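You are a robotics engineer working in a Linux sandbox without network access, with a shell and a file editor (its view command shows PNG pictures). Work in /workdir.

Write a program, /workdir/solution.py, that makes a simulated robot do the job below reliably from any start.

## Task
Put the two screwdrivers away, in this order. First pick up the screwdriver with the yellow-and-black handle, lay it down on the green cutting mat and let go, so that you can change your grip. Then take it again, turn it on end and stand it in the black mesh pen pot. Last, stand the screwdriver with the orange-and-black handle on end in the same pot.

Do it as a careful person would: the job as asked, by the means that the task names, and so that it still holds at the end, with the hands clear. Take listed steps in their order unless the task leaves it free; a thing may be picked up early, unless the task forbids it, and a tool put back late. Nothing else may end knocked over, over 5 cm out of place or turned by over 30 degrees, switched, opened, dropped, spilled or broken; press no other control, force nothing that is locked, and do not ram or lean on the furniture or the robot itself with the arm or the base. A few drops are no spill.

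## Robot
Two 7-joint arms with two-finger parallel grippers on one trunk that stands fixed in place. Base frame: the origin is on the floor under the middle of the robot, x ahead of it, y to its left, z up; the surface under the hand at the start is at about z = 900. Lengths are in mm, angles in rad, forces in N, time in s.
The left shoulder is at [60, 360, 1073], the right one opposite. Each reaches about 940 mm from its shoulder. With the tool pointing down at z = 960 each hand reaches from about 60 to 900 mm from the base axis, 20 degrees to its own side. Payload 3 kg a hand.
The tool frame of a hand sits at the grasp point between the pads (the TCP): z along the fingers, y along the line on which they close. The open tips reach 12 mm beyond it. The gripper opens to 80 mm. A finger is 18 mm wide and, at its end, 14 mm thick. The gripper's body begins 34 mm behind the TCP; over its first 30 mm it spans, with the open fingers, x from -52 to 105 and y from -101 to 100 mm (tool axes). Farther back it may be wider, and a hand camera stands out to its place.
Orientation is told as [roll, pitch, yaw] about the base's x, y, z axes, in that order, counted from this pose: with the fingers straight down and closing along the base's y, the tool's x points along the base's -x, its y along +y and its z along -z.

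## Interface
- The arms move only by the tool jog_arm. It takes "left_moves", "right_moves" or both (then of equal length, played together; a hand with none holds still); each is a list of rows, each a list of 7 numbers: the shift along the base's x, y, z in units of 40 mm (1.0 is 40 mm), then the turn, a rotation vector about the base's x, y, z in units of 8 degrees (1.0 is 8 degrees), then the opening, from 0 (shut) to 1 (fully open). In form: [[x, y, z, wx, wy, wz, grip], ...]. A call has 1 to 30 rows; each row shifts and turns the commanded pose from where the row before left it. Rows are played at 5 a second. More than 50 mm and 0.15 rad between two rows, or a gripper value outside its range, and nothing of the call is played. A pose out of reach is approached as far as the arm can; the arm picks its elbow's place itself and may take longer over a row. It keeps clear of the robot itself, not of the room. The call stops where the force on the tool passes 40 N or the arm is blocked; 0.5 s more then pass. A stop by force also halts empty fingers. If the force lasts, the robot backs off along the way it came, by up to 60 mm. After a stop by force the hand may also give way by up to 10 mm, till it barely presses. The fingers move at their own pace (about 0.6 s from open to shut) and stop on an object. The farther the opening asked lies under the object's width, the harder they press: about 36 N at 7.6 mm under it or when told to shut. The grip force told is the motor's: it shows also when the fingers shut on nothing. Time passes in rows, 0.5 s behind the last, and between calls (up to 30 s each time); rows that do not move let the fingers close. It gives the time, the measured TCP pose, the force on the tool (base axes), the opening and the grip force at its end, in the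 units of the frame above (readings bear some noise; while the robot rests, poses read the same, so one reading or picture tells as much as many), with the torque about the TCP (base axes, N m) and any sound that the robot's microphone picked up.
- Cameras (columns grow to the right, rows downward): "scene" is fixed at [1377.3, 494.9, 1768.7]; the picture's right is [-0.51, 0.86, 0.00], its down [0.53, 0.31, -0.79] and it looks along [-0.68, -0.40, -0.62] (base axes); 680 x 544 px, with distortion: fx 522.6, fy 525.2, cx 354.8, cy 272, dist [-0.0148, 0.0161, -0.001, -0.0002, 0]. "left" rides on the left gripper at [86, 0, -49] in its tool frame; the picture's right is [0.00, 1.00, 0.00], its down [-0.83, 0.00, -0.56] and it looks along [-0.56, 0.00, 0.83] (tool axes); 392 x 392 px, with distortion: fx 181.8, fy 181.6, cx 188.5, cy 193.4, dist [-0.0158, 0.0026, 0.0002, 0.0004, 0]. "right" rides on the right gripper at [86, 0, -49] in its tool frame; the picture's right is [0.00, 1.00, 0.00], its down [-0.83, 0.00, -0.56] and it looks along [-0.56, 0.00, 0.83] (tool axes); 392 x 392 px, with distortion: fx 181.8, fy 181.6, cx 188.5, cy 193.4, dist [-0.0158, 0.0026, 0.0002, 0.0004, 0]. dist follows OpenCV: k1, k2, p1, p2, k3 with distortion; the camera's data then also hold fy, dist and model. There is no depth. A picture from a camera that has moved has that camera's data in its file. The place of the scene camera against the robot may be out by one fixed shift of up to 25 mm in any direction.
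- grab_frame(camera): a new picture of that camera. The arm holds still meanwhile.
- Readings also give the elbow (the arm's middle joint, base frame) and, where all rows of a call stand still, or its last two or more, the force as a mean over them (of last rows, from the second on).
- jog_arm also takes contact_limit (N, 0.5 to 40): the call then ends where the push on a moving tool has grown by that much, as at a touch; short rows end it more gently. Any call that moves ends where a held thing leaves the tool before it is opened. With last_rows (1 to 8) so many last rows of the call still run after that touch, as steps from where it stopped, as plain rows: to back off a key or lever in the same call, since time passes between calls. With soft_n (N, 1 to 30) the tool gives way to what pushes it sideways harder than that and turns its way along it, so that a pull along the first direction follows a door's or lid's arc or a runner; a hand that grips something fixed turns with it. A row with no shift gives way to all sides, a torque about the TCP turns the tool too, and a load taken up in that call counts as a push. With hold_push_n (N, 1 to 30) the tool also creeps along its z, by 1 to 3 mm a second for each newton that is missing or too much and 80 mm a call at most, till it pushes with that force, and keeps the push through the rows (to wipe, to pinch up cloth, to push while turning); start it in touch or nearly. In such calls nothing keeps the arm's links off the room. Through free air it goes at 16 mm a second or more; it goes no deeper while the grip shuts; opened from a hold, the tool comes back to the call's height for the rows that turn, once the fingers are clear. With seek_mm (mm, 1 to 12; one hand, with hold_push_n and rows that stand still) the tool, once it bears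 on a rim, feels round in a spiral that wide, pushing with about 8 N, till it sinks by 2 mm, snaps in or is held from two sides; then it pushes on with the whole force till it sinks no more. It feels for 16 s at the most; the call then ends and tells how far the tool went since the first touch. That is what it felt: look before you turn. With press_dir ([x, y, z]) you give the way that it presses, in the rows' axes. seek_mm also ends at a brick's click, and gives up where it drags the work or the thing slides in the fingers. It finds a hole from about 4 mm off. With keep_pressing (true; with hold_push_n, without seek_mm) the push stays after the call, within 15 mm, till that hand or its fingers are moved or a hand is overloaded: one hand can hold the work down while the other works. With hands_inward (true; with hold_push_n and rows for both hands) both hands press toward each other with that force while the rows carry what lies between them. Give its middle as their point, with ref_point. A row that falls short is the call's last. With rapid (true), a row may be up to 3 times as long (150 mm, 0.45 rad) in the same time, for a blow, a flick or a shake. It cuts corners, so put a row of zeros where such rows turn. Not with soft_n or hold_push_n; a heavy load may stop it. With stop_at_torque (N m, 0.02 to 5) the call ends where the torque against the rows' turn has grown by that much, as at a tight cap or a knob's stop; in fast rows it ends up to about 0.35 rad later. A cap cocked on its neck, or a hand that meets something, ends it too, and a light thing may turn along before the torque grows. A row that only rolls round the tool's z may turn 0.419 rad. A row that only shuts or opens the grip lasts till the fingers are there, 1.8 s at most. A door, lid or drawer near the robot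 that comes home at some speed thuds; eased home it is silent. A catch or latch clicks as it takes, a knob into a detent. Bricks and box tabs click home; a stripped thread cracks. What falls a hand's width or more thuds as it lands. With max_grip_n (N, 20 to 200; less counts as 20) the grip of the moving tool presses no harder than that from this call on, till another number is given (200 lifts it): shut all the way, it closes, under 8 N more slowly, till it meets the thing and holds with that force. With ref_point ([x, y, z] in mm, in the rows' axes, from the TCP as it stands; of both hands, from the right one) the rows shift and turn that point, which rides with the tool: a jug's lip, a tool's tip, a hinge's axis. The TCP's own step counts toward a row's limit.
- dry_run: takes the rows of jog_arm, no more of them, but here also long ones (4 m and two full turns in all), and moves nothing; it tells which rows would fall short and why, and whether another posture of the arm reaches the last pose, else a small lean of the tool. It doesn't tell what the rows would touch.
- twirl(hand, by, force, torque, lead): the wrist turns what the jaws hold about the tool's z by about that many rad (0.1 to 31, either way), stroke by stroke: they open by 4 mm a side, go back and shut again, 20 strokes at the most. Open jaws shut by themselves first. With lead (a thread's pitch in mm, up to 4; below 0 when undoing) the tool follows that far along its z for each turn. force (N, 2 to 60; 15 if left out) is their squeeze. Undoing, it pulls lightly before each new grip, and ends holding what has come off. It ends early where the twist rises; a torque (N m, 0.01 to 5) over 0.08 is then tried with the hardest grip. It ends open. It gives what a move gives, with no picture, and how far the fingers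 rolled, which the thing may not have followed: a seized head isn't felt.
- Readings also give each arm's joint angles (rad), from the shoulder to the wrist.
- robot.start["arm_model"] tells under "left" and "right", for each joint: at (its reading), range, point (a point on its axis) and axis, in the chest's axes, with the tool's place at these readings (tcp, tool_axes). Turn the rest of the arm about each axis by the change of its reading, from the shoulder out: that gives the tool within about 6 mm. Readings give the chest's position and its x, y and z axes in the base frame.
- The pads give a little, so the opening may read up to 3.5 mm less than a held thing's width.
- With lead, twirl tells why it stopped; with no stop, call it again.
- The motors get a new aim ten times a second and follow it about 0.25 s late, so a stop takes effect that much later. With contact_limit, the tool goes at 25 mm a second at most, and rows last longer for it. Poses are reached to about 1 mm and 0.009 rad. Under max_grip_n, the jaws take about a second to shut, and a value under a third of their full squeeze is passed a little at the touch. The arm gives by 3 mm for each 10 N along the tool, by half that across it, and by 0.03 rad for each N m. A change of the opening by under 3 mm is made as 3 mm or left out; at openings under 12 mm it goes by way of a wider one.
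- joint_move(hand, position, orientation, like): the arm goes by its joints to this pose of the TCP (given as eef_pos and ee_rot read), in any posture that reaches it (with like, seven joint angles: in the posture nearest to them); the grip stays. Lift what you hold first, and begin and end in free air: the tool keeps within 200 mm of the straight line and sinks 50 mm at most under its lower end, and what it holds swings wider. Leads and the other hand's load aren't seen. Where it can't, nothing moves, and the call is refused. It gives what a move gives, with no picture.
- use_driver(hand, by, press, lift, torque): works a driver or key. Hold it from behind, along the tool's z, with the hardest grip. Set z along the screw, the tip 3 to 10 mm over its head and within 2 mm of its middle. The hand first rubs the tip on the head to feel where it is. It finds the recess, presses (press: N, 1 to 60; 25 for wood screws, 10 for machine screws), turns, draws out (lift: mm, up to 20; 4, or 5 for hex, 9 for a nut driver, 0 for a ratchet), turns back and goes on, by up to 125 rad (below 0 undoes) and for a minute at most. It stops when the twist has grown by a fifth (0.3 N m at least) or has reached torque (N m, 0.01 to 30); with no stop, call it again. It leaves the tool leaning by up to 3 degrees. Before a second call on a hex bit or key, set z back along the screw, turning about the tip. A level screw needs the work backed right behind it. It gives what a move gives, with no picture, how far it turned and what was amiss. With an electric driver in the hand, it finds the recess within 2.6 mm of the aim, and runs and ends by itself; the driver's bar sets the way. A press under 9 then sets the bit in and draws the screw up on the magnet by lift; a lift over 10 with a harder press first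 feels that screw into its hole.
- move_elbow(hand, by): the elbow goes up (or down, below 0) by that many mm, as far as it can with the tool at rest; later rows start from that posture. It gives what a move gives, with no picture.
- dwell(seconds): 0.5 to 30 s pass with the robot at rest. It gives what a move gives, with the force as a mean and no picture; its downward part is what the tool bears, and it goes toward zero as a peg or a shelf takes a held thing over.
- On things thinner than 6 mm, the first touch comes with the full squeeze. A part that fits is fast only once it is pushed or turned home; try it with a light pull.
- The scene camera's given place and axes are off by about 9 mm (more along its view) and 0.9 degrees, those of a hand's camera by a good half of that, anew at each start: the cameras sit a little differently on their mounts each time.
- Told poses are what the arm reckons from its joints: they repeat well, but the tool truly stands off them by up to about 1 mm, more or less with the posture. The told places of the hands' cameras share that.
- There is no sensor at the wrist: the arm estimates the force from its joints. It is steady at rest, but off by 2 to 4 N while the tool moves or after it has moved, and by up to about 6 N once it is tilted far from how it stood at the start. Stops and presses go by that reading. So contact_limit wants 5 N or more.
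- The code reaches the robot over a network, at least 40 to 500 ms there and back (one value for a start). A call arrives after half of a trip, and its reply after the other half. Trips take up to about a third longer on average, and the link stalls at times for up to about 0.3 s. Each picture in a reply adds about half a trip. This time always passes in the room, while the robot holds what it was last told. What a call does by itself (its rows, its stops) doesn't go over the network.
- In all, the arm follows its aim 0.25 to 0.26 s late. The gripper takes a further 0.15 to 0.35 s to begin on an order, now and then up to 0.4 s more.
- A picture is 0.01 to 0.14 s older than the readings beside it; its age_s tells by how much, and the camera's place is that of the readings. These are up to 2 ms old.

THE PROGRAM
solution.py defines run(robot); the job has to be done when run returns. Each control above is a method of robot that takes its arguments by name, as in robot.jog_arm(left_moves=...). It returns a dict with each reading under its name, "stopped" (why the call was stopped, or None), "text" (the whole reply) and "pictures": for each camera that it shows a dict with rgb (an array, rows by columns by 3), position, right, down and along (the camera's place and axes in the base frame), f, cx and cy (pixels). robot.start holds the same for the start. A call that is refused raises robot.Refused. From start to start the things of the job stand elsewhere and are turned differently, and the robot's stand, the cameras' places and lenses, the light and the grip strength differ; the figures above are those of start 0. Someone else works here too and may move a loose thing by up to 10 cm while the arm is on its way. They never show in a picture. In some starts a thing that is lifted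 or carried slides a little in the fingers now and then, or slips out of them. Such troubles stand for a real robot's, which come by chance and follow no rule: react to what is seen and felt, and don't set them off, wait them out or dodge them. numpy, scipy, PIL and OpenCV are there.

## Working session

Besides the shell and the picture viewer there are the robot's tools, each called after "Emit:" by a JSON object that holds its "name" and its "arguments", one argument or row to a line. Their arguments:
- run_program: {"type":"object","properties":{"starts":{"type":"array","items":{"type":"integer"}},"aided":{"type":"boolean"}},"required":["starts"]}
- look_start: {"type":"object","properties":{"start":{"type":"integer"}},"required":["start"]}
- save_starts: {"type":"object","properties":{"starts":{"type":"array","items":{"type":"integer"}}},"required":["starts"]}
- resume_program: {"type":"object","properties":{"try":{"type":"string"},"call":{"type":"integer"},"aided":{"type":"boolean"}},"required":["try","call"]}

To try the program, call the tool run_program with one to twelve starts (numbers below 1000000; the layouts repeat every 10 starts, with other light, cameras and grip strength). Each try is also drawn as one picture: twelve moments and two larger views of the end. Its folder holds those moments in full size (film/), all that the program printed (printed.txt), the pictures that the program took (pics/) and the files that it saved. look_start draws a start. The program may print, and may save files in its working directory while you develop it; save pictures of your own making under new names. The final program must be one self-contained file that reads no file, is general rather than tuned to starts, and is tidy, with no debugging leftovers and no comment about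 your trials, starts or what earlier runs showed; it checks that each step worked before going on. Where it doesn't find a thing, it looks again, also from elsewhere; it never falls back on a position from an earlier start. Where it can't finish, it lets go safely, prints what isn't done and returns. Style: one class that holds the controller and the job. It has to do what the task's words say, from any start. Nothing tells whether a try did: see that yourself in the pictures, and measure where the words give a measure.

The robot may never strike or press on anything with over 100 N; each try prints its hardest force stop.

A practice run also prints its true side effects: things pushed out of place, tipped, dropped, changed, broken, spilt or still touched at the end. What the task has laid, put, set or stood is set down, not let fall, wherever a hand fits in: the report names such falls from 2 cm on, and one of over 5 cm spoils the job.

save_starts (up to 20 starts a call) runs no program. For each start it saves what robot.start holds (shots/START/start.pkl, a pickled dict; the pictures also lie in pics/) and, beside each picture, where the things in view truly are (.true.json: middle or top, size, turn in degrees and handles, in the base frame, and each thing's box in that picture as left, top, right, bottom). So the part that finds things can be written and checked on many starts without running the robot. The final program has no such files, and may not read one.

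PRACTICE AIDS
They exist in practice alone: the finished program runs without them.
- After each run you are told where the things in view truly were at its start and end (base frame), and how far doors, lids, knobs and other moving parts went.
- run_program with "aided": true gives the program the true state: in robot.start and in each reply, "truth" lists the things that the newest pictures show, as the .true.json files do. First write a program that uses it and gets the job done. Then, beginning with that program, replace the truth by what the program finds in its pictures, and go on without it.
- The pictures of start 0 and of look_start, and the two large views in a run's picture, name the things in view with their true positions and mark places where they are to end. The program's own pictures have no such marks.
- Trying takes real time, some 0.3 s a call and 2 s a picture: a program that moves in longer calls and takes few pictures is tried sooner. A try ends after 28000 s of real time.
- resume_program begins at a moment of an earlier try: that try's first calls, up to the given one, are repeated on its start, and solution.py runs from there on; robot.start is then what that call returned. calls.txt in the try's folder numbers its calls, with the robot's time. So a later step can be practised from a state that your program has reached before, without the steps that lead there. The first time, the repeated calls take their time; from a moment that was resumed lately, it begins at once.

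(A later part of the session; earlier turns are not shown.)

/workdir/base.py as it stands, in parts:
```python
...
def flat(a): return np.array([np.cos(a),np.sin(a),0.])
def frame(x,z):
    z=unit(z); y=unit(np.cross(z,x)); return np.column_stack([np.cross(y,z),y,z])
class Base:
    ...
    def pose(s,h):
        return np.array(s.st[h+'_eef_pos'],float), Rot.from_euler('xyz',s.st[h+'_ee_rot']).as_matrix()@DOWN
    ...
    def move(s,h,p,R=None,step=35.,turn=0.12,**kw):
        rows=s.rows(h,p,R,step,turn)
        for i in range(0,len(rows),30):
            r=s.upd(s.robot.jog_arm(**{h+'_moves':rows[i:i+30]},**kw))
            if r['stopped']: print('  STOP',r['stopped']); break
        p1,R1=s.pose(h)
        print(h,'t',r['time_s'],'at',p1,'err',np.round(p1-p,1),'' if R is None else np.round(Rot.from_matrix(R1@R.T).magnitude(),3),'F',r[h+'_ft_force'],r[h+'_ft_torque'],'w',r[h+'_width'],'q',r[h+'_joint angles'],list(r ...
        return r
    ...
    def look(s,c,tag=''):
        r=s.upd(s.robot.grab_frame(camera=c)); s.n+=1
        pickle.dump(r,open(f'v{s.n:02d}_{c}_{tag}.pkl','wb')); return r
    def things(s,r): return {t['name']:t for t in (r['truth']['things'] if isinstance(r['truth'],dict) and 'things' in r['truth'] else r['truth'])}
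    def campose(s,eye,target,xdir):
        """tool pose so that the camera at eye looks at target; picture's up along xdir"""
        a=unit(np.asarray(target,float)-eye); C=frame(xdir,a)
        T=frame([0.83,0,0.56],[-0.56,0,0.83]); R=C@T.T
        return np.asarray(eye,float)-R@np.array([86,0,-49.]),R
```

View /workdir/view/m.png

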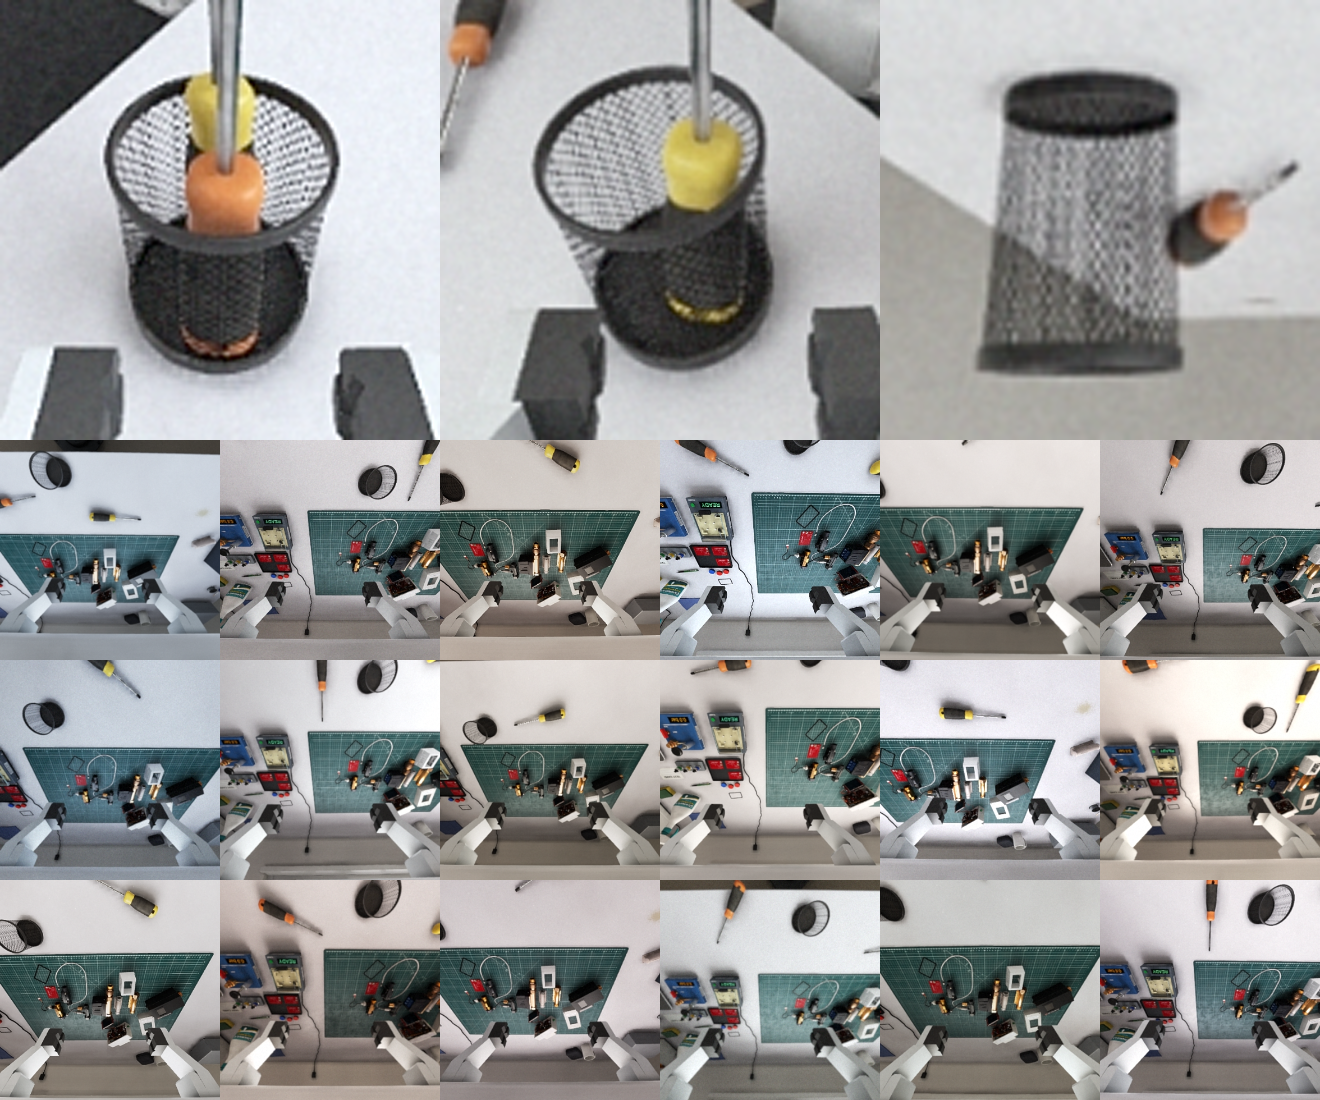

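```bash
cd /workdir && cat > exp4.py <<'EOF'
def run(robot):
    b=Base(robot); mv=lambda h,pr:b.move(h,*pr,step=45,turn=0.14)
    T={}
    for h,s in (('left',1),('right',-1)):
        mv(h,b.campose(np.array([470,s*300,1330.]),[470,s*300,900],[-1,0,0])); T.update(b.things(b.look(h,'survey')))
    park={h:b.pose(h) for h in ('left','right')}
    pot=np.array(T['pen pot']['centre']); pot[2]=900
    for h,s,n in (('left',1,'flat screwdriver'),('right',-1,'cross screwdriver')):
        for az in (s*105,s*180,-s*105):
            mv(h,b.campose(pot+[0,0,300],pot,flat(np.radians(az))))
            if abs(az)!=180: b.look(h,'pot')
        u=flat(np.radians(-s*105)); pt=np.radians(12)
        mv(h,(pot-u*200+[0,0,210],frame(UP,u*np.cos(pt)-UP*np.sin(pt)))); b.look(h,'obs')
        c=np.array(T[n]['centre'])
        mv(h,b.campose(c+[0,0,290],c,[-1,0,0])); b.look(h,'top')
        if s>0:
            m=np.array(T['cutting mat']['centre'])+[-240,280,0]
            mv(h,b.campose(m+[0,0,290],m,[-1,0,0])); b.look(h,'mat')
        mv(h,park[h])
EOF
cat base.py exp4.py > solution.py
```

```text
(no output)
```

Emit:
{"name": "run_program", "arguments": {
  "starts": [1,2,3,5,6,7],
  "aided": true
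}}

```text
start 1: the program ran to its end; ended at 32 s after 26 calls; force stops 0; side effects: none; picture: runs/005_start1/film.png
truly, at the start (base frame, mm): flat screwdriver middle [513.0, 292.0, 915.0], turned 87.0 degrees; cutting mat middle [898.0, 148.0, 901.0], turned -90.0 degrees; pen pot middle [365.0, 93.0, 949.0], turned -14.0 degrees; cross screwdriver middle [452.0, -112.0, 915.0], turned 100.0 degrees; display lens middle [678.0, -88.0, 904.0], turned 145.0 degrees; circuit board middle [771.0, -75.0, 906.0], turned 0.0 degrees; programmer lid middle [699.0, -450.0, 959.0], turned to -0.0 degrees (shut 0.0, open 105.0); four-pin plug middle [817.0, -149.0, 905.0], turned 20.0 degrees; printed meter cover middle [715.0, 273.0, 928.0], turned 2.0 degrees; grey printed turbine body middle [781.0, -8.0, 921.0], turned 97.0 degrees; board programmer middle [685.0, -450.0, 927.0], turned -90.0 degrees; white pressure sensor middle [853.0, -99.0, 922.0], turned 0.0 degrees; flash button middle [627.0, -493.0, 943.0], slid to -0.0 (shut 0.0, open 2.0); white probe lead middle [744.0, 36.0, 905.0]; four-core sensor lead middle [868.0, -145.0, 908.0]
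truly, at the end (base frame, mm): flat screwdriver middle [513.0, 292.0, 915.0], turned 87.0 degrees; cutting mat middle [898.0, 148.0, 901.0], turned -90.0 degrees; pen pot middle [365.0, 93.0, 949.0], turned -14.0 degrees; cross screwdriver middle [452.0, -112.0, 915.0], turned 100.0 degrees; printed meter cover middle [715.0, 273.0, 928.0], turned 2.0 degrees; brass check valve middle [755.0, 200.0, 925.0], turned 96.0 degrees; brass union nut middle [775.0, 318.0, 926.0], turned to -0.0 degrees (shut 0.0, open 360.0); display lens middle [678.0, -88.0, 904.0], turned 145.0 degrees; white probe lead middle [744.0, 36.0, 905.0]
truly, parts that move: programmer lid turns from 0 (shut) to 105 (open) degrees: -0 at the start, -0 to -0 on the way, -0 at the end; flash button slides from 0 (shut) to 2 (open) mm: -0 at the start, -0 to -0 on the way, -0 at the end; brass union nut turns from 0 (shut) to 360 (open) degrees: -0 at the start, -0 to -0 on the way, -0 at the end; hand pump plunger slides from 0 (shut) to 35 (open) mm: -0 at the start, -0 to -0 on the way, -0 at the end; logger rocker switch turns from -11 (shut) to 11 (open) degrees: -11 at the start, -11 to -11 on the way, -11 at the end
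0.4] err [ 0.5 -0.1 -0.9] 0.007 F [-4.1, -2.9, -0.9] [0.27, -0.2, 0.22] w 80.1 q [0.047, 0.105, 0.058, 1.466, 0.061, 2.157, 0.122] []
right t 3.5 at [ 513.5 -299.8 1242.4] err [-0.4  0.2  1.1] 0.009 F [-0.6, -1.3, 2.1] [0.0, -0.14, -0.19] w 80.1 q [0.11, 0.101, -0.014, 1.464, 0.072, 2.159, 0.115] []
left t 6.3 at [ 375.1   50.8 1111.9] err [-1.3  0.2  0.6] 0.011 F [-4.2, -1.3, 2.6] [0.03, -0.37, 0.15] w 80.1 q [0.442, 0.002, 0.45, 1.936, -0.237, 1.763, -0.393] []
left t 9.2 at [ 409.7   93.  1111.7] err [0.8 0.  0.4] 0.009 F [-6.6, -2.7, 0.1] [0.22, -0.46, 0.18] w 80.1 q [0.253, -0.038, 0.257, 1.983, 0.29, 1.712, 0.478] []
left t 11.8 at [ 377.2  135.2 1111.5] err [ 0.8 -0.2  0.2] 0.004 F [-0.9, -3.0, -2.1] [0.27, -0.05, -0.03] w 80.1 q [0.108, -0.588, 0.227, 2.578, 0.775, 1.232, 1.304] []
left t 14.5 at [ 416.3  285.4 1110.5] err [-0.5 -0.8  0.5] 0.003 F [-2.0, -2.8, -3.0] [-0.05, -0.3, 0.2] w 80.1 q [0.005, -0.204, -0.33, 2.459, 0.977, 1.817, 0.754] []
left t 18.2 at [ 557.3  293.5 1115.7] err [ 0.4  1.5 -0.6] 0.004 F [-4.9, -3.5, 1.1] [0.36, -0.34, 0.09] w 80.1 q [0.22, 0.229, -0.126, 1.621, 0.077, 1.885, 0.087] []
left t 20.5 at [ 689.6  417.7 1102.7] err [-12.3 -10.3   0.4] 0.005 F [-3.4, -3.2, 0.5] [0.3, -0.21, 0.1] w 80.1 q [-0.033, 0.976, -0.136, 0.443, 0.04, 2.314, -0.127] []
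left t 23.7 at [ 515.1  299.7 1241.1] err [ 1.1 -0.3  0.6] 0.007 F [-5.2, -2.3, 0.4] [0.19, -0.36, 0.21] w 80.1 q [0.162, 0.108, -0.07, 1.461, 0.073, 2.159, 0.11] []
right t 26.5 at [ 376.1  136.1 1110.2] err [-0.3  0.7 -1.1] 0.008 F [0.9, -2.4, 3.3] [0.38, -0.27, -0.18] w 80.1 q [0.763, 0.59, 0.456, 1.147, -0.335, 2.053, -0.145] []
right t 28.3 at [ 389.8  118.4 1111.5] err [-19.1  25.4   0.2] 0.78 F [-0.9, -3.2, 0.3] [0.18, -0.1, -0.17] w 80.1 q [0.663, 0.552, 0.389, 1.192, -0.051, 2.007, 0.272] []
right t 29.1 at [ 389.7  118.6 1111.5] err [13.3 68.   0.2] 2.091 F [-0.8, -3.3, 0.1] [0.2, -0.08, -0.2] w 80.1 q [0.665, 0.552, 0.391, 1.192, -0.051, 2.007, 0.271] []
right t 30.1 at [ 389.7  118.6 1111.5] err [-27.1 218.8   1.5] 2.175 F [-0.8, -3.2, 0.2] [0.2, -0.08, -0.19] w 80.1 q [0.665, 0.552, 0.391, 1.192, -0.051, 2.007, 0.271] []
right t 31.0 at [ 389.7  118.6 1111.5] err [-106.2  230.6   -4.8] 0.782 F [-0.8, -3.3, 0.2] [0.2, -0.08, -0.2] w 80.1 q [0.665, 0.552, 0.391, 1.192, -0.051, 2.007, 0.271] []
right t 32.0 at [ 389.9  117.5 1111.3] err [-123.6  417.3 -131.1] 0.782 F [-0.8, -2.6, 0.5] [0.21, 0.0, -0.17] w 80.1 q [0.661, 0.548, 0.389, 1.197, -0.051, 2.005, 0.269] []

start 2: the program ran to its end; ended at 35 s after 26 calls; force stops 0; side effects: none; picture: runs/005_start2/film.png
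truly, at the start (base frame, mm): flat screwdriver middle [400.0, 239.0, 915.0], turned 3.0 degrees; cutting mat middle [848.0, 298.0, 901.0], turned -90.0 degrees; pen pot middle [448.0, 80.0, 949.0], turned 42.0 degrees; cross screwdriver middle [286.0, -266.0, 915.0], turned 98.0 degrees; printed meter cover middle [665.0, 423.0, 928.0], turned 2.0 degrees; brass check valve middle [705.0, 350.0, 925.0], turned 96.0 degrees; white probe lead middle [694.0, 186.0, 905.0]; brass union nut middle [725.0, 469.0, 926.0], turned to -0.0 degrees (shut 0.0, open 360.0); programmer lid middle [650.0, -300.0, 959.0], turned to -0.0 degrees (shut 0.0, open 105.0); display lens middle [628.0, 62.0, 904.0], turned 145.0 degrees; flow meter middle [788.0, 317.0, 932.0], turned 62.0 degrees; grey printed turbine body middle [731.0, 143.0, 921.0], turned 97.0 degrees; white printed meter body middle [793.0, 394.0, 921.0], turned 44.0 degrees; flash button middle [577.0, -343.0, 943.0], slid to -0.0 (shut 0.0, open 2.0); board programmer middle [635.0, -300.0, 927.0], turned -90.0 degrees; flanged brass meter body middle [777.0, 468.0, 921.0], turned 45.0 degrees
truly, at the end (base frame, mm): flat screwdriver middle [400.0, 239.0, 915.0], turned 3.0 degrees; cutting mat middle [848.0, 298.0, 901.0], turned -90.0 degrees; pen pot middle [448.0, 80.0, 949.0], turned 42.0 degrees; cross screwdriver middle [286.0, -266.0, 915.0], turned 98.0 degrees; flash button middle [577.0, -343.0, 943.0], slid to -0.0 (shut 0.0, open 2.0); hand pump plunger middle [666.0, -460.0, 1022.0], slid to -0.0 (shut 0.0, open 35.0); programmer lid middle [650.0, -300.0, 959.0], turned to -0.0 degrees (shut 0.0, open 105.0); board programmer middle [635.0, -300.0, 927.0], turned -90.0 degrees; printed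 meter cover middle [665.0, 423.0, 928.0], turned 2.0 degrees; brass check valve middle [705.0, 350.0, 925.0], turned 96.0 degrees; red vent tap middle [622.0, -542.0, 953.0], turned to 90.0 degrees (shut 0.0, open 90.0); brass port plug middle [666.0, -534.0, 960.0], turned -90.0 degrees; air proof tester middle [630.0, -500.0, 942.0], turned -90.0 degrees; white probe lead middle [694.0, 186.0, 905.0]; brass union nut middle [725.0, 469.0, 926.0], turned to -0.0 degrees (shut 0.0, open 360.0); flow meter middle [788.0, 317.0, 932.0], turned 62.0 degrees
truly, parts that move: brass union nut turns from 0 (shut) to 360 (open) degrees: -0 at the start, -0 to -0 on the way, -0 at the end; programmer lid turns from 0 (shut) to 105 (open) degrees: -0 at the start, -0 to -0 on the way, -0 at the end; flash button slides from 0 (shut) to 2 (open) mm: -0 at the start, -0 to -0 on the way, -0 at the end; hand pump plunger slides from 0 (shut) to 35 (open) mm: -0 at the start, -0 to -0 on the way, -0 at the end; red vent tap turns from 0 (shut) to 90 (open) degrees: 90 at the start, 90 to 90 on the way, 90 at the end; logger rocker switch turns from -11 (shut) to 11 (open) degrees: -11 at the start, -11 to -11 on the way, -11 at the end
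514.2  300.3 1241. ] err [ 0.3  0.3 -0.3] 0.007 F [0.1, 0.2, 0.7] [-0.26, 0.08, -0.02] w 80.0 q [0.021, 0.105, 0.086, 1.466, 0.059, 2.157, 0.129] []
right t 3.6 at [ 513.  -299.4 1241.8] err [-0.9  0.6  0.5] 0.007 F [-2.0, -2.0, -1.7] [0.16, -0.09, -0.18] w 80.0 q [0.215, 0.105, -0.126, 1.463, 0.08, 2.164, 0.108] []
left t 6.2 at [ 460.5   37.6 1110.1] err [ 1.1 -0.  -1.2] 0.01 F [1.8, 0.7, -1.4] [-0.11, 0.44, 0.14] w 80.0 q [0.401, 0.23, 0.447, 1.67, -0.354, 1.813, -0.436] []
left t 9.0 at [ 491.4   80.4 1112.2] err [-0.5  0.4  0.9] 0.007 F [0.4, 1.0, -0.6] [-0.28, 0.07, -0.28] w 80.0 q [0.25, 0.216, 0.243, 1.667, 0.22, 1.787, 0.489] []
left t 11.5 at [ 459.7  122.4 1110.8] err [ 0.3  0.  -0.5] 0.006 F [-0.3, 0.4, 0.0] [0.07, 0.02, 0.04] w 80.0 q [0.145, -0.311, 0.175, 2.356, 0.717, 1.164, 1.306] []
left t 13.4 at [ 498.8  272.7 1111.8] err [-1.  -0.5  1.8] 0.012 F [-0.5, 0.4, -0.6] [0.14, 0.0, -0.32] w 80.0 q [-0.028, 0.023, -0.23, 2.211, 1.073, 1.831, 0.773] []
left t 16.2 at [ 444.9  238.9 1115.2] err [ 1.  -0.1 -1.1] 0.011 F [1.4, -0.1, -0.8] [-0.23, 0.35, -0.22] w 80.0 q [0.211, -0.094, 0.023, 2.03, 0.131, 1.78, 0.23] []
left t 18.8 at [ 651.4  577.9 1102.1] err [-0.5 -0.1 -0.2] 0.003 F [0.5, 0.4, 1.6] [-0.38, 0.04, 0.04] w 80.0 q [-0.188, 0.792, -0.209, 0.787, -0.068, 2.129, -0.4] []
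left t 21.0 at [ 513.8  300.5 1241.1] err [ 0.1  0.5 -0.1] 0.004 F [0.2, 1.6, -0.6] [-0.45, 0.13, -0.08] w 80.0 q [0.152, 0.105, -0.056, 1.464, 0.065, 2.162, 0.117] []
right t 23.5 at [ 469.1   45.7 1134.4] err [  9.7 -76.7  23.1] 0.242 F [0.7, -4.3, -1.6] [0.19, 0.17, -0.18] w 80.0 q [0.661, 0.513, 0.257, 1.168, -0.236, 2.061, -0.19] []
right t 24.4 at [ 469.2   45.5 1134.4] err [-22.7 -34.5  23.1] 1.067 F [0.6, -4.1, -1.6] [0.2, 0.15, -0.17] w 80.0 q [0.661, 0.513, 0.257, 1.168, -0.234, 2.061, -0.19] []
right t 28.7 at [ 459.2   37.1 1111.4] err [-0.2 -0.5  0.1] 0.003 F [-2.5, 1.5, -2.5] [0.18, -0.15, -0.05] w 80.0 q [0.478, -0.084, 0.168, 2.152, 0.705, 0.956, 1.574] []
right t 30.7 at [ 499.8 -112.8 1109.9] err [ 0.   0.4 -0.1] 0.008 F [-3.1, 2.7, -3.4] [0.64, 0.02, -0.4] w 80.0 q [0.272, -0.016, -0.162, 2.274, 1.307, 1.548, 0.862] []
right t 33.5 at [ 330.6 -265.3 1116.1] err [ 0.7  0.7 -0.2] 0.007 F [0.1, -2.1, -3.0] [0.29, 0.27, -0.06] w 80.0 q [0.309, -0.456, -0.07, 2.384, 0.12, 1.789, 0.251] []
right t 35.2 at [ 512.3 -299.6 1242.4] err [-0.7 -0.2  0.6] 0.003 F [-1.6, -3.6, -2.9] [0.41, -0.03, -0.36] w 80.0 q [0.244, 0.103, -0.157, 1.466, 0.08, 2.162, 0.105] []

start 3: the program ran to its end; ended at 37 s after 26 calls; force stops 0; side effects: none; picture: runs/005_start3/film.png
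truly, at the start (base frame, mm): flat screwdriver middle [379.0, 337.0, 915.0], turned -113.0 degrees; cutting mat middle [848.0, 248.0, 901.0], turned -90.0 degrees; pen pot middle [472.0, 27.0, 949.0], turned 5.0 degrees; cross screwdriver middle [454.0, -306.0, 915.0], turned -121.0 degrees; printed meter cover middle [665.0, 373.0, 928.0], turned 2.0 degrees; brass check valve middle [705.0, 300.0, 925.0], turned 96.0 degrees; brass union nut middle [725.0, 418.0, 926.0], turned to -0.0 degrees (shut 0.0, open 360.0); flow meter middle [788.0, 266.0, 932.0], turned 62.0 degrees; white printed meter body middle [793.0, 344.0, 921.0], turned 44.0 degrees; flanged brass meter body middle [777.0, 418.0, 921.0], turned 45.0 degrees; white probe lead middle [694.0, 136.0, 905.0]; logger rocker switch middle [800.0, 484.0, 930.0], turned to -11.0 degrees (shut -11.0, open 11.0); pressure logger middle [771.0, 564.0, 937.0], turned -80.0 degrees; grey printed turbine body middle [731.0, 92.0, 921.0], turned 97.0 degrees; programmer lid middle [649.0, -350.0, 959.0], turned to -0.0 degrees (shut 0.0, open 105.0); display lens middle [628.0, 12.0, 904.0], turned 145.0 degrees
truly, at the end (base frame, mm): flat screwdriver middle [379.0, 337.0, 915.0], turned -113.0 degrees; cutting mat middle [848.0, 248.0, 901.0], turned -90.0 degrees; pen pot middle [472.0, 27.0, 949.0], turned 5.0 degrees; cross screwdriver middle [454.0, -306.0, 915.0], turned -121.0 degrees; programmer lid middle [649.0, -350.0, 959.0], turned to -0.0 degrees (shut 0.0, open 105.0); flash button middle [577.0, -393.0, 943.0], slid to -0.0 (shut 0.0, open 2.0); hand pump plunger middle [666.0, -510.0, 1022.0], slid to -0.0 (shut 0.0, open 35.0); board programmer middle [635.0, -350.0, 927.0], turned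 -90.0 degrees; printed meter cover middle [665.0, 373.0, 928.0], turned 2.0 degrees; brass check valve middle [705.0, 300.0, 925.0], turned 96.0 degrees; brass union nut middle [725.0, 418.0, 926.0], turned to -0.0 degrees (shut 0.0, open 360.0); white probe lead middle [694.0, 136.0, 905.0]; flow meter middle [788.0, 266.0, 932.0], turned 62.0 degrees; red vent tap middle [622.0, -592.0, 953.0], turned to 90.0 degrees (shut 0.0, open 90.0); air proof tester middle [630.0, -550.0, 942.0], turned -90.0 degrees; brass port plug middle [666.0, -584.0, 960.0], turned -90.0 degrees
truly, parts that move: brass union nut turns from 0 (shut) to 360 (open) degrees: -0 at the start, -0 to -0 on the way, -0 at the end; logger rocker switch turns from -11 (shut) to 11 (open) degrees: -11 at the start, -11 to -11 on the way, -11 at the end; programmer lid turns from 0 (shut) to 105 (open) degrees: -0 at the start, -0 to -0 on the way, -0 at the end; flash button slides from 0 (shut) to 2 (open) mm: -0 at the start, -0 to -0 on the way, -0 at the end; hand pump plunger slides from 0 (shut) to 35 (open) mm: -0 at the start, -0 to -0 on the way, -0 at the end; red vent tap turns from 0 (shut) to 90 (open) degrees: 90 at the start, 90 to 90 on the way, 90 at the end; meter power button slides from 0 (shut) to 1 (open) mm: -0 at the start, -0 to -0 on the way, -0 at the end
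00.1 1242.6] err [-0.9  0.1  1.3] 0.008 F [1.8, -1.5, -0.7] [-0.21, 0.45, -0.07] w 80.0 q [-0.038, 0.103, 0.147, 1.466, 0.059, 2.159, 0.133] []
right t 3.9 at [ 514.3 -299.8 1241.1] err [ 0.4  0.2 -0.2] 0.002 F [-0.4, -1.9, -2.7] [0.15, 0.07, -0.31] w 80.0 q [0.197, 0.11, -0.106, 1.459, 0.073, 2.164, 0.113] []
left t 6.6 at [ 482.9  -16.7 1109.9] err [-0.5 -1.3 -1.4] 0.005 F [0.5, 0.7, -1.6] [-0.05, 0.36, 0.06] w 80.0 q [0.443, 0.44, 0.508, 1.395, -0.426, 1.922, -0.37] []
left t 9.2 at [ 517.    27.8 1111.4] err [1.1 0.8 0.1] 0.001 F [1.9, -3.6, -2.5] [0.04, 0.47, -0.16] w 80.0 q [0.269, 0.389, 0.309, 1.44, 0.206, 1.829, 0.588] []
left t 11.9 at [ 482.8   70.1 1111.8] err [-0.6  0.7  0.5] 0.008 F [2.8, -3.0, -3.1] [-0.2, 0.53, 0.04] w 80.0 q [0.183, -0.188, 0.232, 2.241, 0.721, 1.098, 1.381] []
left t 13.7 at [ 522.6  219.8 1110.8] err [-1.2 -0.4  0.8] 0.009 F [3.1, -4.3, -1.3] [-0.35, 0.33, -0.22] w 80.0 q [-0.019, 0.061, -0.117, 2.171, 1.155, 1.751, 0.822] []
left t 16.6 at [ 422.9  337.6 1115.2] err [ 0.   0.6 -1.1] 0.004 F [3.4, -2.5, -2.3] [-0.09, 0.66, -0.08] w 80.0 q [0.068, -0.199, -0.021, 2.142, 0.023, 1.791, 0.049] []
left t 18.8 at [ 652.5  528.8 1102.4] err [0.6 0.8 0.1] 0.003 F [1.0, -1.9, -1.0] [-0.26, 0.33, 0.11] w 80.0 q [-0.14, 0.698, -0.152, 0.941, -0.068, 2.08, -0.298] []
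left t 20.9 at [ 513.4  299.7 1241.3] err [-0.2 -0.5 -0.7] 0.006 F [0.9, -3.0, -2.2] [-0.06, 0.42, 0.07] w 80.0 q [0.122, 0.105, -0.021, 1.464, 0.066, 2.161, 0.124] []
right t 24.2 at [ 486.4   31.3 1124.9] err [  3.  -38.1  13.6] 0.13 F [-0.1, 0.9, -2.3] [-0.26, -0.16, -0.11] w 80.0 q [0.632, 0.494, 0.271, 1.227, -0.305, 2.007, -0.318] []
right t 27.9 at [ 515.7   27.  1110.7] err [-0.2 -0.  -0.6] 0.004 F [-1.0, -0.5, -1.6] [-0.06, -0.11, -0.26] w 80.0 q [-0.117, 0.723, 1.068, 1.292, -0.155, 1.838, 0.937] []
right t 30.5 at [ 483.5  -15.1 1112.4] err [0.1 0.3 1.1] 0.007 F [-0.2, 1.0, -1.3] [0.05, -0.09, -0.16] w 80.0 q [-0.73, -0.291, 1.161, 2.14, 0.934, 1.194, 1.337] []
right t 32.3 at [ 524.1 -167.  1109.5] err [ 0.3 -0.8 -0.5] 0.009 F [-1.3, -0.9, -1.5] [0.09, 0.03, -0.4] w 80.0 q [-0.796, 0.077, 0.794, 2.194, 1.199, 1.618, 0.862] []
right t 35.9 at [ 498.  -304.4 1116. ] err [ 0.1  1.6 -0.3] 0.005 F [-1.0, -0.1, -2.4] [-0.11, -0.1, -0.24] w 80.0 q [-0.747, 0.051, 0.86, 1.874, 0.033, 1.819, 0.126] []
right t 37.1 at [ 513.6 -300.6 1241.1] err [-0.7 -0.8  0. ] 0.011 F [0.4, -0.1, -1.5] [0.03, 0.06, -0.33] w 80.0 q [-0.677, 0.145, 0.852, 1.471, 0.003, 2.15, 0.204] []

start 5: the program ran to its end; ended at 36 s after 26 calls; force stops 0; side effects: none; picture: runs/005_start5/film.png
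truly, at the start (base frame, mm): flat screwdriver middle [333.0, 316.0, 915.0], turned -65.0 degrees; cutting mat middle [848.0, 198.0, 901.0], turned -90.0 degrees; pen pot middle [475.0, -101.0, 949.0], turned -113.0 degrees; cross screwdriver middle [355.0, -312.0, 915.0], turned 109.0 degrees; printed meter cover middle [665.0, 323.0, 928.0], turned 2.0 degrees; brass check valve middle [705.0, 250.0, 925.0], turned 96.0 degrees; programmer lid middle [649.0, -400.0, 959.0], turned to -0.0 degrees (shut 0.0, open 105.0); brass union nut middle [725.0, 368.0, 926.0], turned to -0.0 degrees (shut 0.0, open 360.0); display lens middle [628.0, -38.0, 904.0], turned 145.0 degrees; board programmer middle [635.0, -400.0, 927.0], turned -90.0 degrees; flash button middle [577.0, -443.0, 943.0], slid to -0.0 (shut 0.0, open 2.0); four-pin plug middle [767.0, -99.0, 905.0], turned 20.0 degrees; circuit board middle [721.0, -25.0, 906.0], turned 0.0 degrees; flow meter middle [788.0, 216.0, 932.0], turned 62.0 degrees; white printed meter body middle [793.0, 294.0, 921.0], turned 44.0 degrees; flanged brass meter body middle [777.0, 368.0, 921.0], turned 45.0 degrees
truly, at the end (base frame, mm): flat screwdriver middle [333.0, 316.0, 915.0], turned -65.0 degrees; cutting mat middle [848.0, 198.0, 901.0], turned -90.0 degrees; pen pot middle [475.0, -101.0, 949.0], turned -113.0 degrees; cross screwdriver middle [355.0, -312.0, 915.0], turned 109.0 degrees; programmer lid middle [649.0, -400.0, 959.0], turned to -0.0 degrees (shut 0.0, open 105.0); flash button middle [577.0, -443.0, 943.0], slid to -0.0 (shut 0.0, open 2.0); printed meter cover middle [665.0, 323.0, 928.0], turned 2.0 degrees; board programmer middle [635.0, -400.0, 927.0], turned -90.0 degrees; brass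 check valve middle [705.0, 250.0, 925.0], turned 96.0 degrees; hand pump plunger middle [666.0, -560.0, 1022.0], slid to -0.0 (shut 0.0, open 35.0); brass union nut middle [725.0, 368.0, 926.0], turned to -0.0 degrees (shut 0.0, open 360.0); meter power button middle [757.0, 168.0, 930.0], slid to -0.0 (shut 0.0, open 1.0); flow meter middle [788.0, 216.0, 932.0], turned 62.0 degrees; flanged brass meter body middle [777.0, 368.0, 921.0], turned 45.0 degrees; white printed meter body middle [793.0, 294.0, 921.0], turned 44.0 degrees; white probe lead middle [694.0, 86.0, 905.0]
truly, parts that move: programmer lid turns from 0 (shut) to 105 (open) degrees: -0 at the start, -0 to -0 on the way, -0 at the end; brass union nut turns from 0 (shut) to 360 (open) degrees: -0 at the start, -0 to -0 on the way, -0 at the end; flash button slides from 0 (shut) to 2 (open) mm: -0 at the start, -0 to -0 on the way, -0 at the end; hand pump plunger slides from 0 (shut) to 35 (open) mm: -0 at the start, -0 to -0 on the way, -0 at the end; logger rocker switch turns from -11 (shut) to 11 (open) degrees: -11 at the start, -11 to -11 on the way, -11 at the end; meter power button slides from 0 (shut) to 1 (open) mm: -0 at the start, -0 to -0 on the way, -0 at the end
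 [ 514.4  300.4 1241.2] err [ 0.5  0.4 -0.1] 0.003 F [-1.2, -1.4, 1.2] [0.37, -0.27, 0.06] w 79.9 q [0.047, 0.106, 0.056, 1.463, 0.061, 2.161, 0.12] []
right t 3.6 at [ 513.6 -299.3 1242.1] err [-0.3  0.7  0.8] 0.007 F [0.2, -0.4, -1.9] [-0.16, 0.32, 0.0] w 79.9 q [0.108, 0.103, -0.009, 1.464, 0.068, 2.161, 0.115] []
left t 6.3 at [ 492.8  -38.7 1142.1] err [  6.4 104.7  30.8] 0.313 F [-0.6, -0.3, 2.4] [0.05, -0.25, 0.14] w 79.9 q [0.56, 0.606, 0.384, 1.019, -0.29, 2.145, -0.133] []
left t 8.8 at [ 519.3 -100.7 1110.7] err [ 0.4  0.3 -0.6] 0.007 F [-1.7, -1.0, 1.9] [0.44, -0.24, 0.11] w 79.9 q [0.494, 0.73, 0.307, 0.92, 0.208, 1.948, 0.808] []
left t 11.5 at [ 486.5  -58.4 1111.5] err [0.1 0.2 0.2] 0.007 F [-2.0, -0.4, -1.2] [0.24, -0.18, -0.05] w 79.9 q [0.415, 0.016, 0.237, 2.04, 0.684, 0.951, 1.592] []
left t 13.5 at [ 527.1   92.2 1111.4] err [0.3 0.  1.4] 0.005 F [-3.3, -1.8, -0.4] [0.65, -0.05, -0.05] w 79.9 q [0.159, 0.068, -0.016, 2.173, 1.332, 1.536, 0.89] []
left t 16.5 at [ 376.5  314.8 1115.5] err [-0.4 -1.2 -0.8] 0.006 F [-2.1, -0.3, 0.7] [0.36, -0.29, 0.13] w 79.9 q [0.131, -0.335, -0.028, 2.278, 0.056, 1.792, 0.108] []
left t 19.0 at [ 651.2  478.7 1101.6] err [-0.7  0.7 -0.7] 0.005 F [-0.9, -0.6, 0.3] [0.37, -0.07, 0.04] w 79.9 q [-0.061, 0.634, -0.161, 1.047, -0.033, 2.047, -0.23] []
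left t 21.1 at [ 513.6  300.2 1241. ] err [-0.5 -0.4 -0.3] 0.009 F [-1.6, -0.9, 1.8] [0.44, -0.4, 0.01] w 79.9 q [0.154, 0.103, -0.054, 1.468, 0.061, 2.157, 0.113] []
right t 23.7 at [ 486.6  -59.1 1111.3] err [ 0.2 -0.5  0. ] 0.006 F [0.6, -0.3, -0.5] [-0.19, -0.16, 0.15] w 79.9 q [0.445, 0.229, 0.333, 1.662, -0.36, 1.791, -0.499] []
right t 26.5 at [ 518.5 -101.  1111.6] err [-0.4  0.   0.3] 0.004 F [-1.7, 0.8, -1.7] [-0.3, 0.09, 0.07] w 79.9 q [0.298, 0.269, 0.136, 1.587, 0.208, 1.829, 0.436] []
right t 29.1 at [ 487.1 -143.3 1111.7] err [0.7 0.1 0.4] 0.006 F [1.0, -1.0, -0.6] [0.13, 0.43, 0.05] w 79.9 q [0.201, -0.241, 0.061, 2.288, 0.67, 1.185, 1.283] []
right t 31.3 at [ 526.1 -293.9 1109.6] err [-0.7  0.3 -0.4] 0.009 F [-1.5, -1.1, -0.4] [0.16, 0.32, -0.32] w 79.9 q [-0.009, 0.112, -0.284, 2.103, 1.07, 1.873, 0.782] []
right t 34.3 at [ 399.1 -311.3 1116.2] err [ 0.2  0.7 -0.1] 0.006 F [-0.2, -0.9, -1.5] [0.09, 0.15, 0.03] w 79.9 q [0.182, -0.265, -0.068, 2.208, 0.045, 1.791, 0.117] []
right t 35.9 at [ 512.4 -299.  1241.9] err [-1.2  0.3 -0.2] 0.005 F [-0.1, -1.4, -1.1] [-0.06, 0.21, -0.03] w 79.9 q [0.171, 0.099, -0.077, 1.47, 0.077, 2.155, 0.113] []

start 6: the program ran to its end; ended at 36 s after 26 calls; force stops 0; side effects: none; picture: runs/005_start6/film.png
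truly, at the start (base frame, mm): flat screwdriver middle [531.0, 289.0, 915.0], turned -80.0 degrees; cutting mat middle [948.0, 198.0, 901.0], turned -90.0 degrees; pen pot middle [438.0, -86.0, 949.0], turned -29.0 degrees; cross screwdriver middle [432.0, -343.0, 915.0], turned -35.0 degrees; programmer lid middle [749.0, -400.0, 959.0], turned to -0.0 degrees (shut 0.0, open 105.0); flash button middle [677.0, -443.0, 943.0], slid to -0.0 (shut 0.0, open 2.0); board programmer middle [735.0, -400.0, 927.0], turned -90.0 degrees; printed meter cover middle [765.0, 323.0, 928.0], turned 2.0 degrees; brass check valve middle [805.0, 250.0, 925.0], turned 96.0 degrees
truly, at the end (base frame, mm): flat screwdriver middle [531.0, 289.0, 915.0], turned -80.0 degrees; cutting mat middle [948.0, 198.0, 901.0], turned -90.0 degrees; pen pot middle [438.0, -86.0, 949.0], turned -29.0 degrees; cross screwdriver middle [432.0, -343.0, 915.0], turned -35.0 degrees; flash button middle [677.0, -443.0, 943.0], slid to -0.0 (shut 0.0, open 2.0); programmer lid middle [749.0, -400.0, 959.0], turned to -0.0 degrees (shut 0.0, open 105.0); printed meter cover middle [765.0, 323.0, 928.0], turned 2.0 degrees; board programmer middle [735.0, -400.0, 927.0], turned -90.0 degrees; hand pump plunger middle [766.0, -560.0, 1022.0], slid to -0.0 (shut 0.0, open 35.0); brass check valve middle [805.0, 250.0, 925.0], turned 96.0 degrees; brass union nut middle [825.0, 368.0, 926.0], turned to -0.0 degrees (shut 0.0, open 360.0)
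truly, parts that move: programmer lid turns from 0 (shut) to 105 (open) degrees: -0 at the start, -0 to -0 on the way, -0 at the end; flash button slides from 0 (shut) to 2 (open) mm: -0 at the start, -0 to -0 on the way, -0 at the end; brass union nut turns from 0 (shut) to 360 (open) degrees: -0 at the start, -0 to -0 on the way, -0 at the end; hand pump plunger slides from 0 (shut) to 35 (open) mm: -0 at the start, -0 to -0 on the way, -0 at the end; logger rocker switch turns from -11 (shut) to 11 (open) degrees: -11 at the start, -11 to -11 on the way, -11 at the end; red vent tap turns from 0 (shut) to 90 (open) degrees: 90 at the start, 90 to 90 on the way, 90 at the end
9.3 1242. ] err [ 0.4 -0.7  0.7] 0.002 F [-0.2, -0.7, -0.6] [0.04, 0.31, -0.15] w 80.1 q [0.089, 0.108, 0.01, 1.457, 0.066, 2.162, 0.119] []
right t 4.0 at [ 513.9 -299.8 1241.2] err [ 0.   0.2 -0.1] 0.003 F [-0.2, -0.2, 1.8] [-0.05, -0.17, 0.02] w 80.1 q [0.08, 0.106, 0.021, 1.463, 0.065, 2.161, 0.119] []
left t 6.9 at [ 460.7  -49.7 1134.6] err [11.3 78.7 23.3] 0.241 F [-1.9, 1.9, -1.0] [-0.15, -0.07, -0.12] w 80.1 q [0.583, 0.513, 0.382, 1.185, -0.264, 2.065, -0.147] []
left t 7.8 at [ 461.2  -50.  1134.9] err [-20.7  36.   23.6] 1.057 F [-2.0, 0.9, -0.9] [-0.08, -0.1, -0.17] w 80.1 q [0.583, 0.517, 0.38, 1.18, -0.258, 2.066, -0.138] []
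left t 11.8 at [ 449.2  -42.6 1110.7] err [-0.2  1.  -0.6] 0.005 F [-0.1, -1.0, 0.7] [0.22, 0.0, -0.15] w 80.1 q [0.438, -0.096, 0.227, 2.168, 0.717, 0.949, 1.578] []
left t 13.8 at [ 490.5  107.2 1110.6] err [0.7 0.  0.6] 0.009 F [0.5, -2.1, -1.1] [0.18, 0.06, -0.13] w 80.1 q [0.244, -0.042, -0.12, 2.307, 1.323, 1.531, 0.859] []
left t 16.7 at [ 575.   287.6 1116.4] err [ 0.1 -1.4  0.1] 0.004 F [-1.0, 0.5, -0.8] [-0.04, 0.24, -0.07] w 80.1 q [0.22, 0.295, -0.127, 1.529, 0.089, 1.915, 0.094] []
left t 18.6 at [ 688.9  412.  1105.8] err [-63.  -66.    3.5] 0.007 F [-0.1, -0.8, -1.3] [0.11, 0.39, -0.18] w 80.1 q [-0.016, 0.958, -0.162, 0.466, 0.063, 2.311, -0.117] []
left t 20.9 at [ 513.6  298.8 1240.8] err [-0.9 -0.6 -0.7] 0.004 F [-0.5, 1.3, -1.7] [-0.07, 0.14, -0.08] w 80.1 q [0.164, 0.106, -0.066, 1.464, 0.07, 2.162, 0.112] []
right t 23.5 at [ 448.4  -43.9 1111. ] err [-1.  -0.3 -0.3] 0.006 F [0.1, -2.9, 1.8] [0.33, -0.07, -0.04] w 80.1 q [0.449, 0.176, 0.387, 1.73, -0.326, 1.791, -0.44] []
right t 26.4 at [ 481.4  -85.3 1110.3] err [-0.5  0.7 -1. ] 0.009 F [-1.4, 1.0, 2.6] [-0.22, -0.21, 0.14] w 80.1 q [0.293, 0.182, 0.19, 1.716, 0.229, 1.778, 0.475] []
right t 29.7 at [ 450.5 -128.4 1111.8] err [ 1.1 -0.   0.5] 0.01 F [-0.6, -1.3, 1.9] [-0.05, 0.0, -0.02] w 80.1 q [0.182, -0.344, 0.134, 2.389, 0.709, 1.161, 1.304] []
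right t 31.8 at [ 489.2 -279.5 1110.5] err [-0.6 -0.3  0.5] 0.009 F [-3.3, -1.1, 2.1] [-0.33, 0.13, -0.37] w 80.1 q [0.019, -0.003, -0.293, 2.241, 1.052, 1.831, 0.773] []
right t 34.7 at [ 476.5 -343.7 1115.6] err [ 0.6 -0.7 -0.7] 0.009 F [-1.1, 0.6, 2.0] [-0.19, -0.16, 0.07] w 80.1 q [0.164, -0.033, -0.131, 1.957, 0.01, 1.819, 0.033] []
right t 36.2 at [ 512.8 -298.7 1241.5] err [-1.1  1.1  0.3] 0.01 F [-0.5, -1.1, 1.6] [0.18, -0.06, -0.19] w 80.1 q [0.19, 0.098, -0.094, 1.473, 0.07, 2.152, 0.117] []

start 7: the program ran to its end; ended at 35 s after 26 calls; force stops 0; side effects: none; picture: runs/005_start7/film.png
truly, at the start (base frame, mm): flat screwdriver middle [314.0, 171.0, 915.0], turned 58.0 degrees; cutting mat middle [848.0, 248.0, 901.0], turned -90.0 degrees; pen pot middle [424.0, -36.0, 949.0], turned -122.0 degrees; cross screwdriver middle [423.0, -399.0, 915.0], turned -168.0 degrees; programmer lid middle [649.0, -350.0, 959.0], turned to -0.0 degrees (shut 0.0, open 105.0); flash button middle [577.0, -393.0, 943.0], slid to -0.0 (shut 0.0, open 2.0); display lens middle [628.0, 12.0, 904.0], turned 145.0 degrees; board programmer middle [635.0, -350.0, 927.0], turned -90.0 degrees; hand pump plunger middle [666.0, -510.0, 1022.0], slid to -0.0 (shut 0.0, open 35.0); white probe lead middle [694.0, 136.0, 905.0]; brass check valve middle [705.0, 300.0, 925.0], turned 96.0 degrees; grey printed turbine body middle [731.0, 92.0, 921.0], turned 97.0 degrees; printed meter cover middle [665.0, 373.0, 928.0], turned 2.0 degrees
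truly, at the end (base frame, mm): flat screwdriver middle [314.0, 171.0, 915.0], turned 58.0 degrees; cutting mat middle [848.0, 248.0, 901.0], turned -90.0 degrees; pen pot middle [424.0, -36.0, 949.0], turned -122.0 degrees; cross screwdriver middle [423.0, -399.0, 915.0], turned -168.0 degrees; programmer lid middle [649.0, -350.0, 959.0], turned to -0.0 degrees (shut 0.0, open 105.0); flash button middle [577.0, -393.0, 943.0], slid to -0.0 (shut 0.0, open 2.0); hand pump plunger middle [666.0, -510.0, 1022.0], slid to -0.0 (shut 0.0, open 35.0); board programmer middle [635.0, -350.0, 927.0], turned -90.0 degrees; printed meter cover middle [665.0, 373.0, 928.0], turned 2.0 degrees; brass check valve middle [705.0, 300.0, 925.0], turned 96.0 degrees; brass union nut middle [725.0, 418.0, 926.0], turned to -0.0 degrees (shut 0.0, open 360.0); white probe lead middle [694.0, 136.0, 905.0]; flow meter middle [788.0, 266.0, 932.0], turned 62.0 degrees; red vent tap middle [622.0, -592.0, 953.0], turned to 90.0 degrees (shut 0.0, open 90.0); air proof tester middle [630.0, -550.0, 942.0], turned -90.0 degrees; white printed meter body middle [793.0, 344.0, 921.0], turned 44.0 degrees
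truly, parts that move: programmer lid turns from 0 (shut) to 105 (open) degrees: -0 at the start, -0 to -0 on the way, -0 at the end; flash button slides from 0 (shut) to 2 (open) mm: -0 at the start, -0 to -0 on the way, -0 at the end; hand pump plunger slides from 0 (shut) to 35 (open) mm: -0 at the start, -0 to -0 on the way, -0 at the end; brass union nut turns from 0 (shut) to 360 (open) degrees: -0 at the start, -0 to -0 on the way, -0 at the end; red vent tap turns from 0 (shut) to 90 (open) degrees: 90 at the start, 90 to 90 on the way, 90 at the end; logger rocker switch turns from -11 (shut) to 11 (open) degrees: -11 at the start, -11 to -11 on the way, -11 at the end
 [ 0.1 -0.1  1. ] 0.003 F [-1.8, -1.1, -0.2] [-0.09, -0.31, -0.13] w 80.0 q [0.138, 0.108, -0.045, 1.459, 0.072, 2.164, 0.115] []
right t 3.8 at [ 514.1 -299.8 1241.4] err [0.2 0.2 0.1] 0.001 F [-0.1, -1.7, -0.9] [-0.12, 0.22, -0.15] w 80.0 q [0.072, 0.106, 0.03, 1.461, 0.065, 2.164, 0.122] []
left t 6.9 at [ 434.5  -78.1 1111.1] err [-0.9  0.3 -0.2] 0.004 F [-0.6, 0.8, -1.9] [0.08, 0.03, 0.18] w 80.0 q [0.665, 0.492, 0.386, 1.285, -0.344, 1.97, -0.291] []
left t 8.1 at [ 437.2  -75.5 1111.5] err [-30.7 -39.5   0.2] 1.236 F [0.2, -0.4, -0.7] [0.01, 0.04, 0.14] w 80.0 q [0.656, 0.499, 0.375, 1.269, -0.309, 1.983, -0.234] []
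left t 9.2 at [ 436.8  -75.4 1111.6] err [  1.4 -81.8   0.3] 2.546 F [-0.4, -1.2, -2.0] [0.16, 0.03, 0.08] w 80.0 q [0.658, 0.497, 0.375, 1.269, -0.309, 1.984, -0.234] []
left t 10.4 at [ 436.8  -75.4 1111.6] err [ -39.  -232.6    1.6] 2.59 F [-0.2, -1.2, -2.0] [0.14, 0.04, 0.08] w 80.0 q [0.658, 0.497, 0.375, 1.269, -0.309, 1.984, -0.234] []
left t 13.3 at [ 357.6  171.5 1115.9] err [-0.3  0.5 -0.4] 0.006 F [-0.9, 0.1, -0.5] [-0.06, -0.15, 0.15] w 80.0 q [0.295, -0.283, 0.115, 2.231, 0.253, 1.744, 0.375] []
left t 16.6 at [ 652.4  527.7 1103.7] err [ 0.5 -0.3  1.4] 0.004 F [-3.4, -0.9, -0.2] [-0.08, -0.41, -0.04] w 80.0 q [-0.117, 0.702, -0.194, 0.937, -0.045, 2.082, -0.314] []
left t 19.1 at [ 514.9  300.2 1240.4] err [ 0.5  0.3 -1.2] 0.005 F [-1.7, -0.8, -0.9] [-0.05, -0.13, -0.11] w 80.0 q [0.159, 0.113, -0.063, 1.456, 0.066, 2.168, 0.113] []
right t 21.9 at [ 434.8    7.6 1111.2] err [-0.6  1.2 -0.1] 0.007 F [0.0, -1.0, -0.2] [-0.06, 0.02, 0.0] w 80.0 q [0.506, 0.284, 0.431, 1.59, -0.325, 1.855, -0.36] []
right t 24.9 at [ 468.7  -36.4 1111.7] err [ 0.8 -0.4  0.4] 0.01 F [1.0, 0.3, 1.2] [-0.24, 0.08, -0.2] w 80.0 q [0.342, 0.222, 0.229, 1.663, 0.26, 1.768, 0.567] []
right t 27.6 at [ 435.7  -79.3 1110.7] err [ 0.3 -0.9 -0.6] 0.004 F [0.8, 0.7, -0.7] [-0.33, 0.21, 0.15] w 80.0 q [0.248, -0.33, 0.188, 2.382, 0.744, 1.098, 1.386] []
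right t 29.9 at [ 474.6 -228.9 1111.6] err [-1.2  0.3  1.6] 0.012 F [0.0, 0.2, -0.1] [-0.23, -0.18, -0.21] w 80.0 q [0.103, -0.077, -0.265, 2.332, 1.121, 1.737, 0.792] []
right t 33.2 at [ 467.7 -399.3 1115.2] err [ 0.8 -0.3 -1.1] 0.005 F [-0.5, -0.6, -0.5] [-0.36, -0.02, -0.19] w 80.0 q [0.14, -0.061, -0.209, 1.99, -0.047, 1.805, -0.058] []
right t 35.0 at [ 513.  -300.1 1241.9] err [-1.1 -0.3  0.5] 0.008 F [0.4, -1.2, 0.6] [-0.14, 0.27, -0.26] w 80.0 q [0.213, 0.101, -0.12, 1.468, 0.072, 2.157, 0.115] []
```

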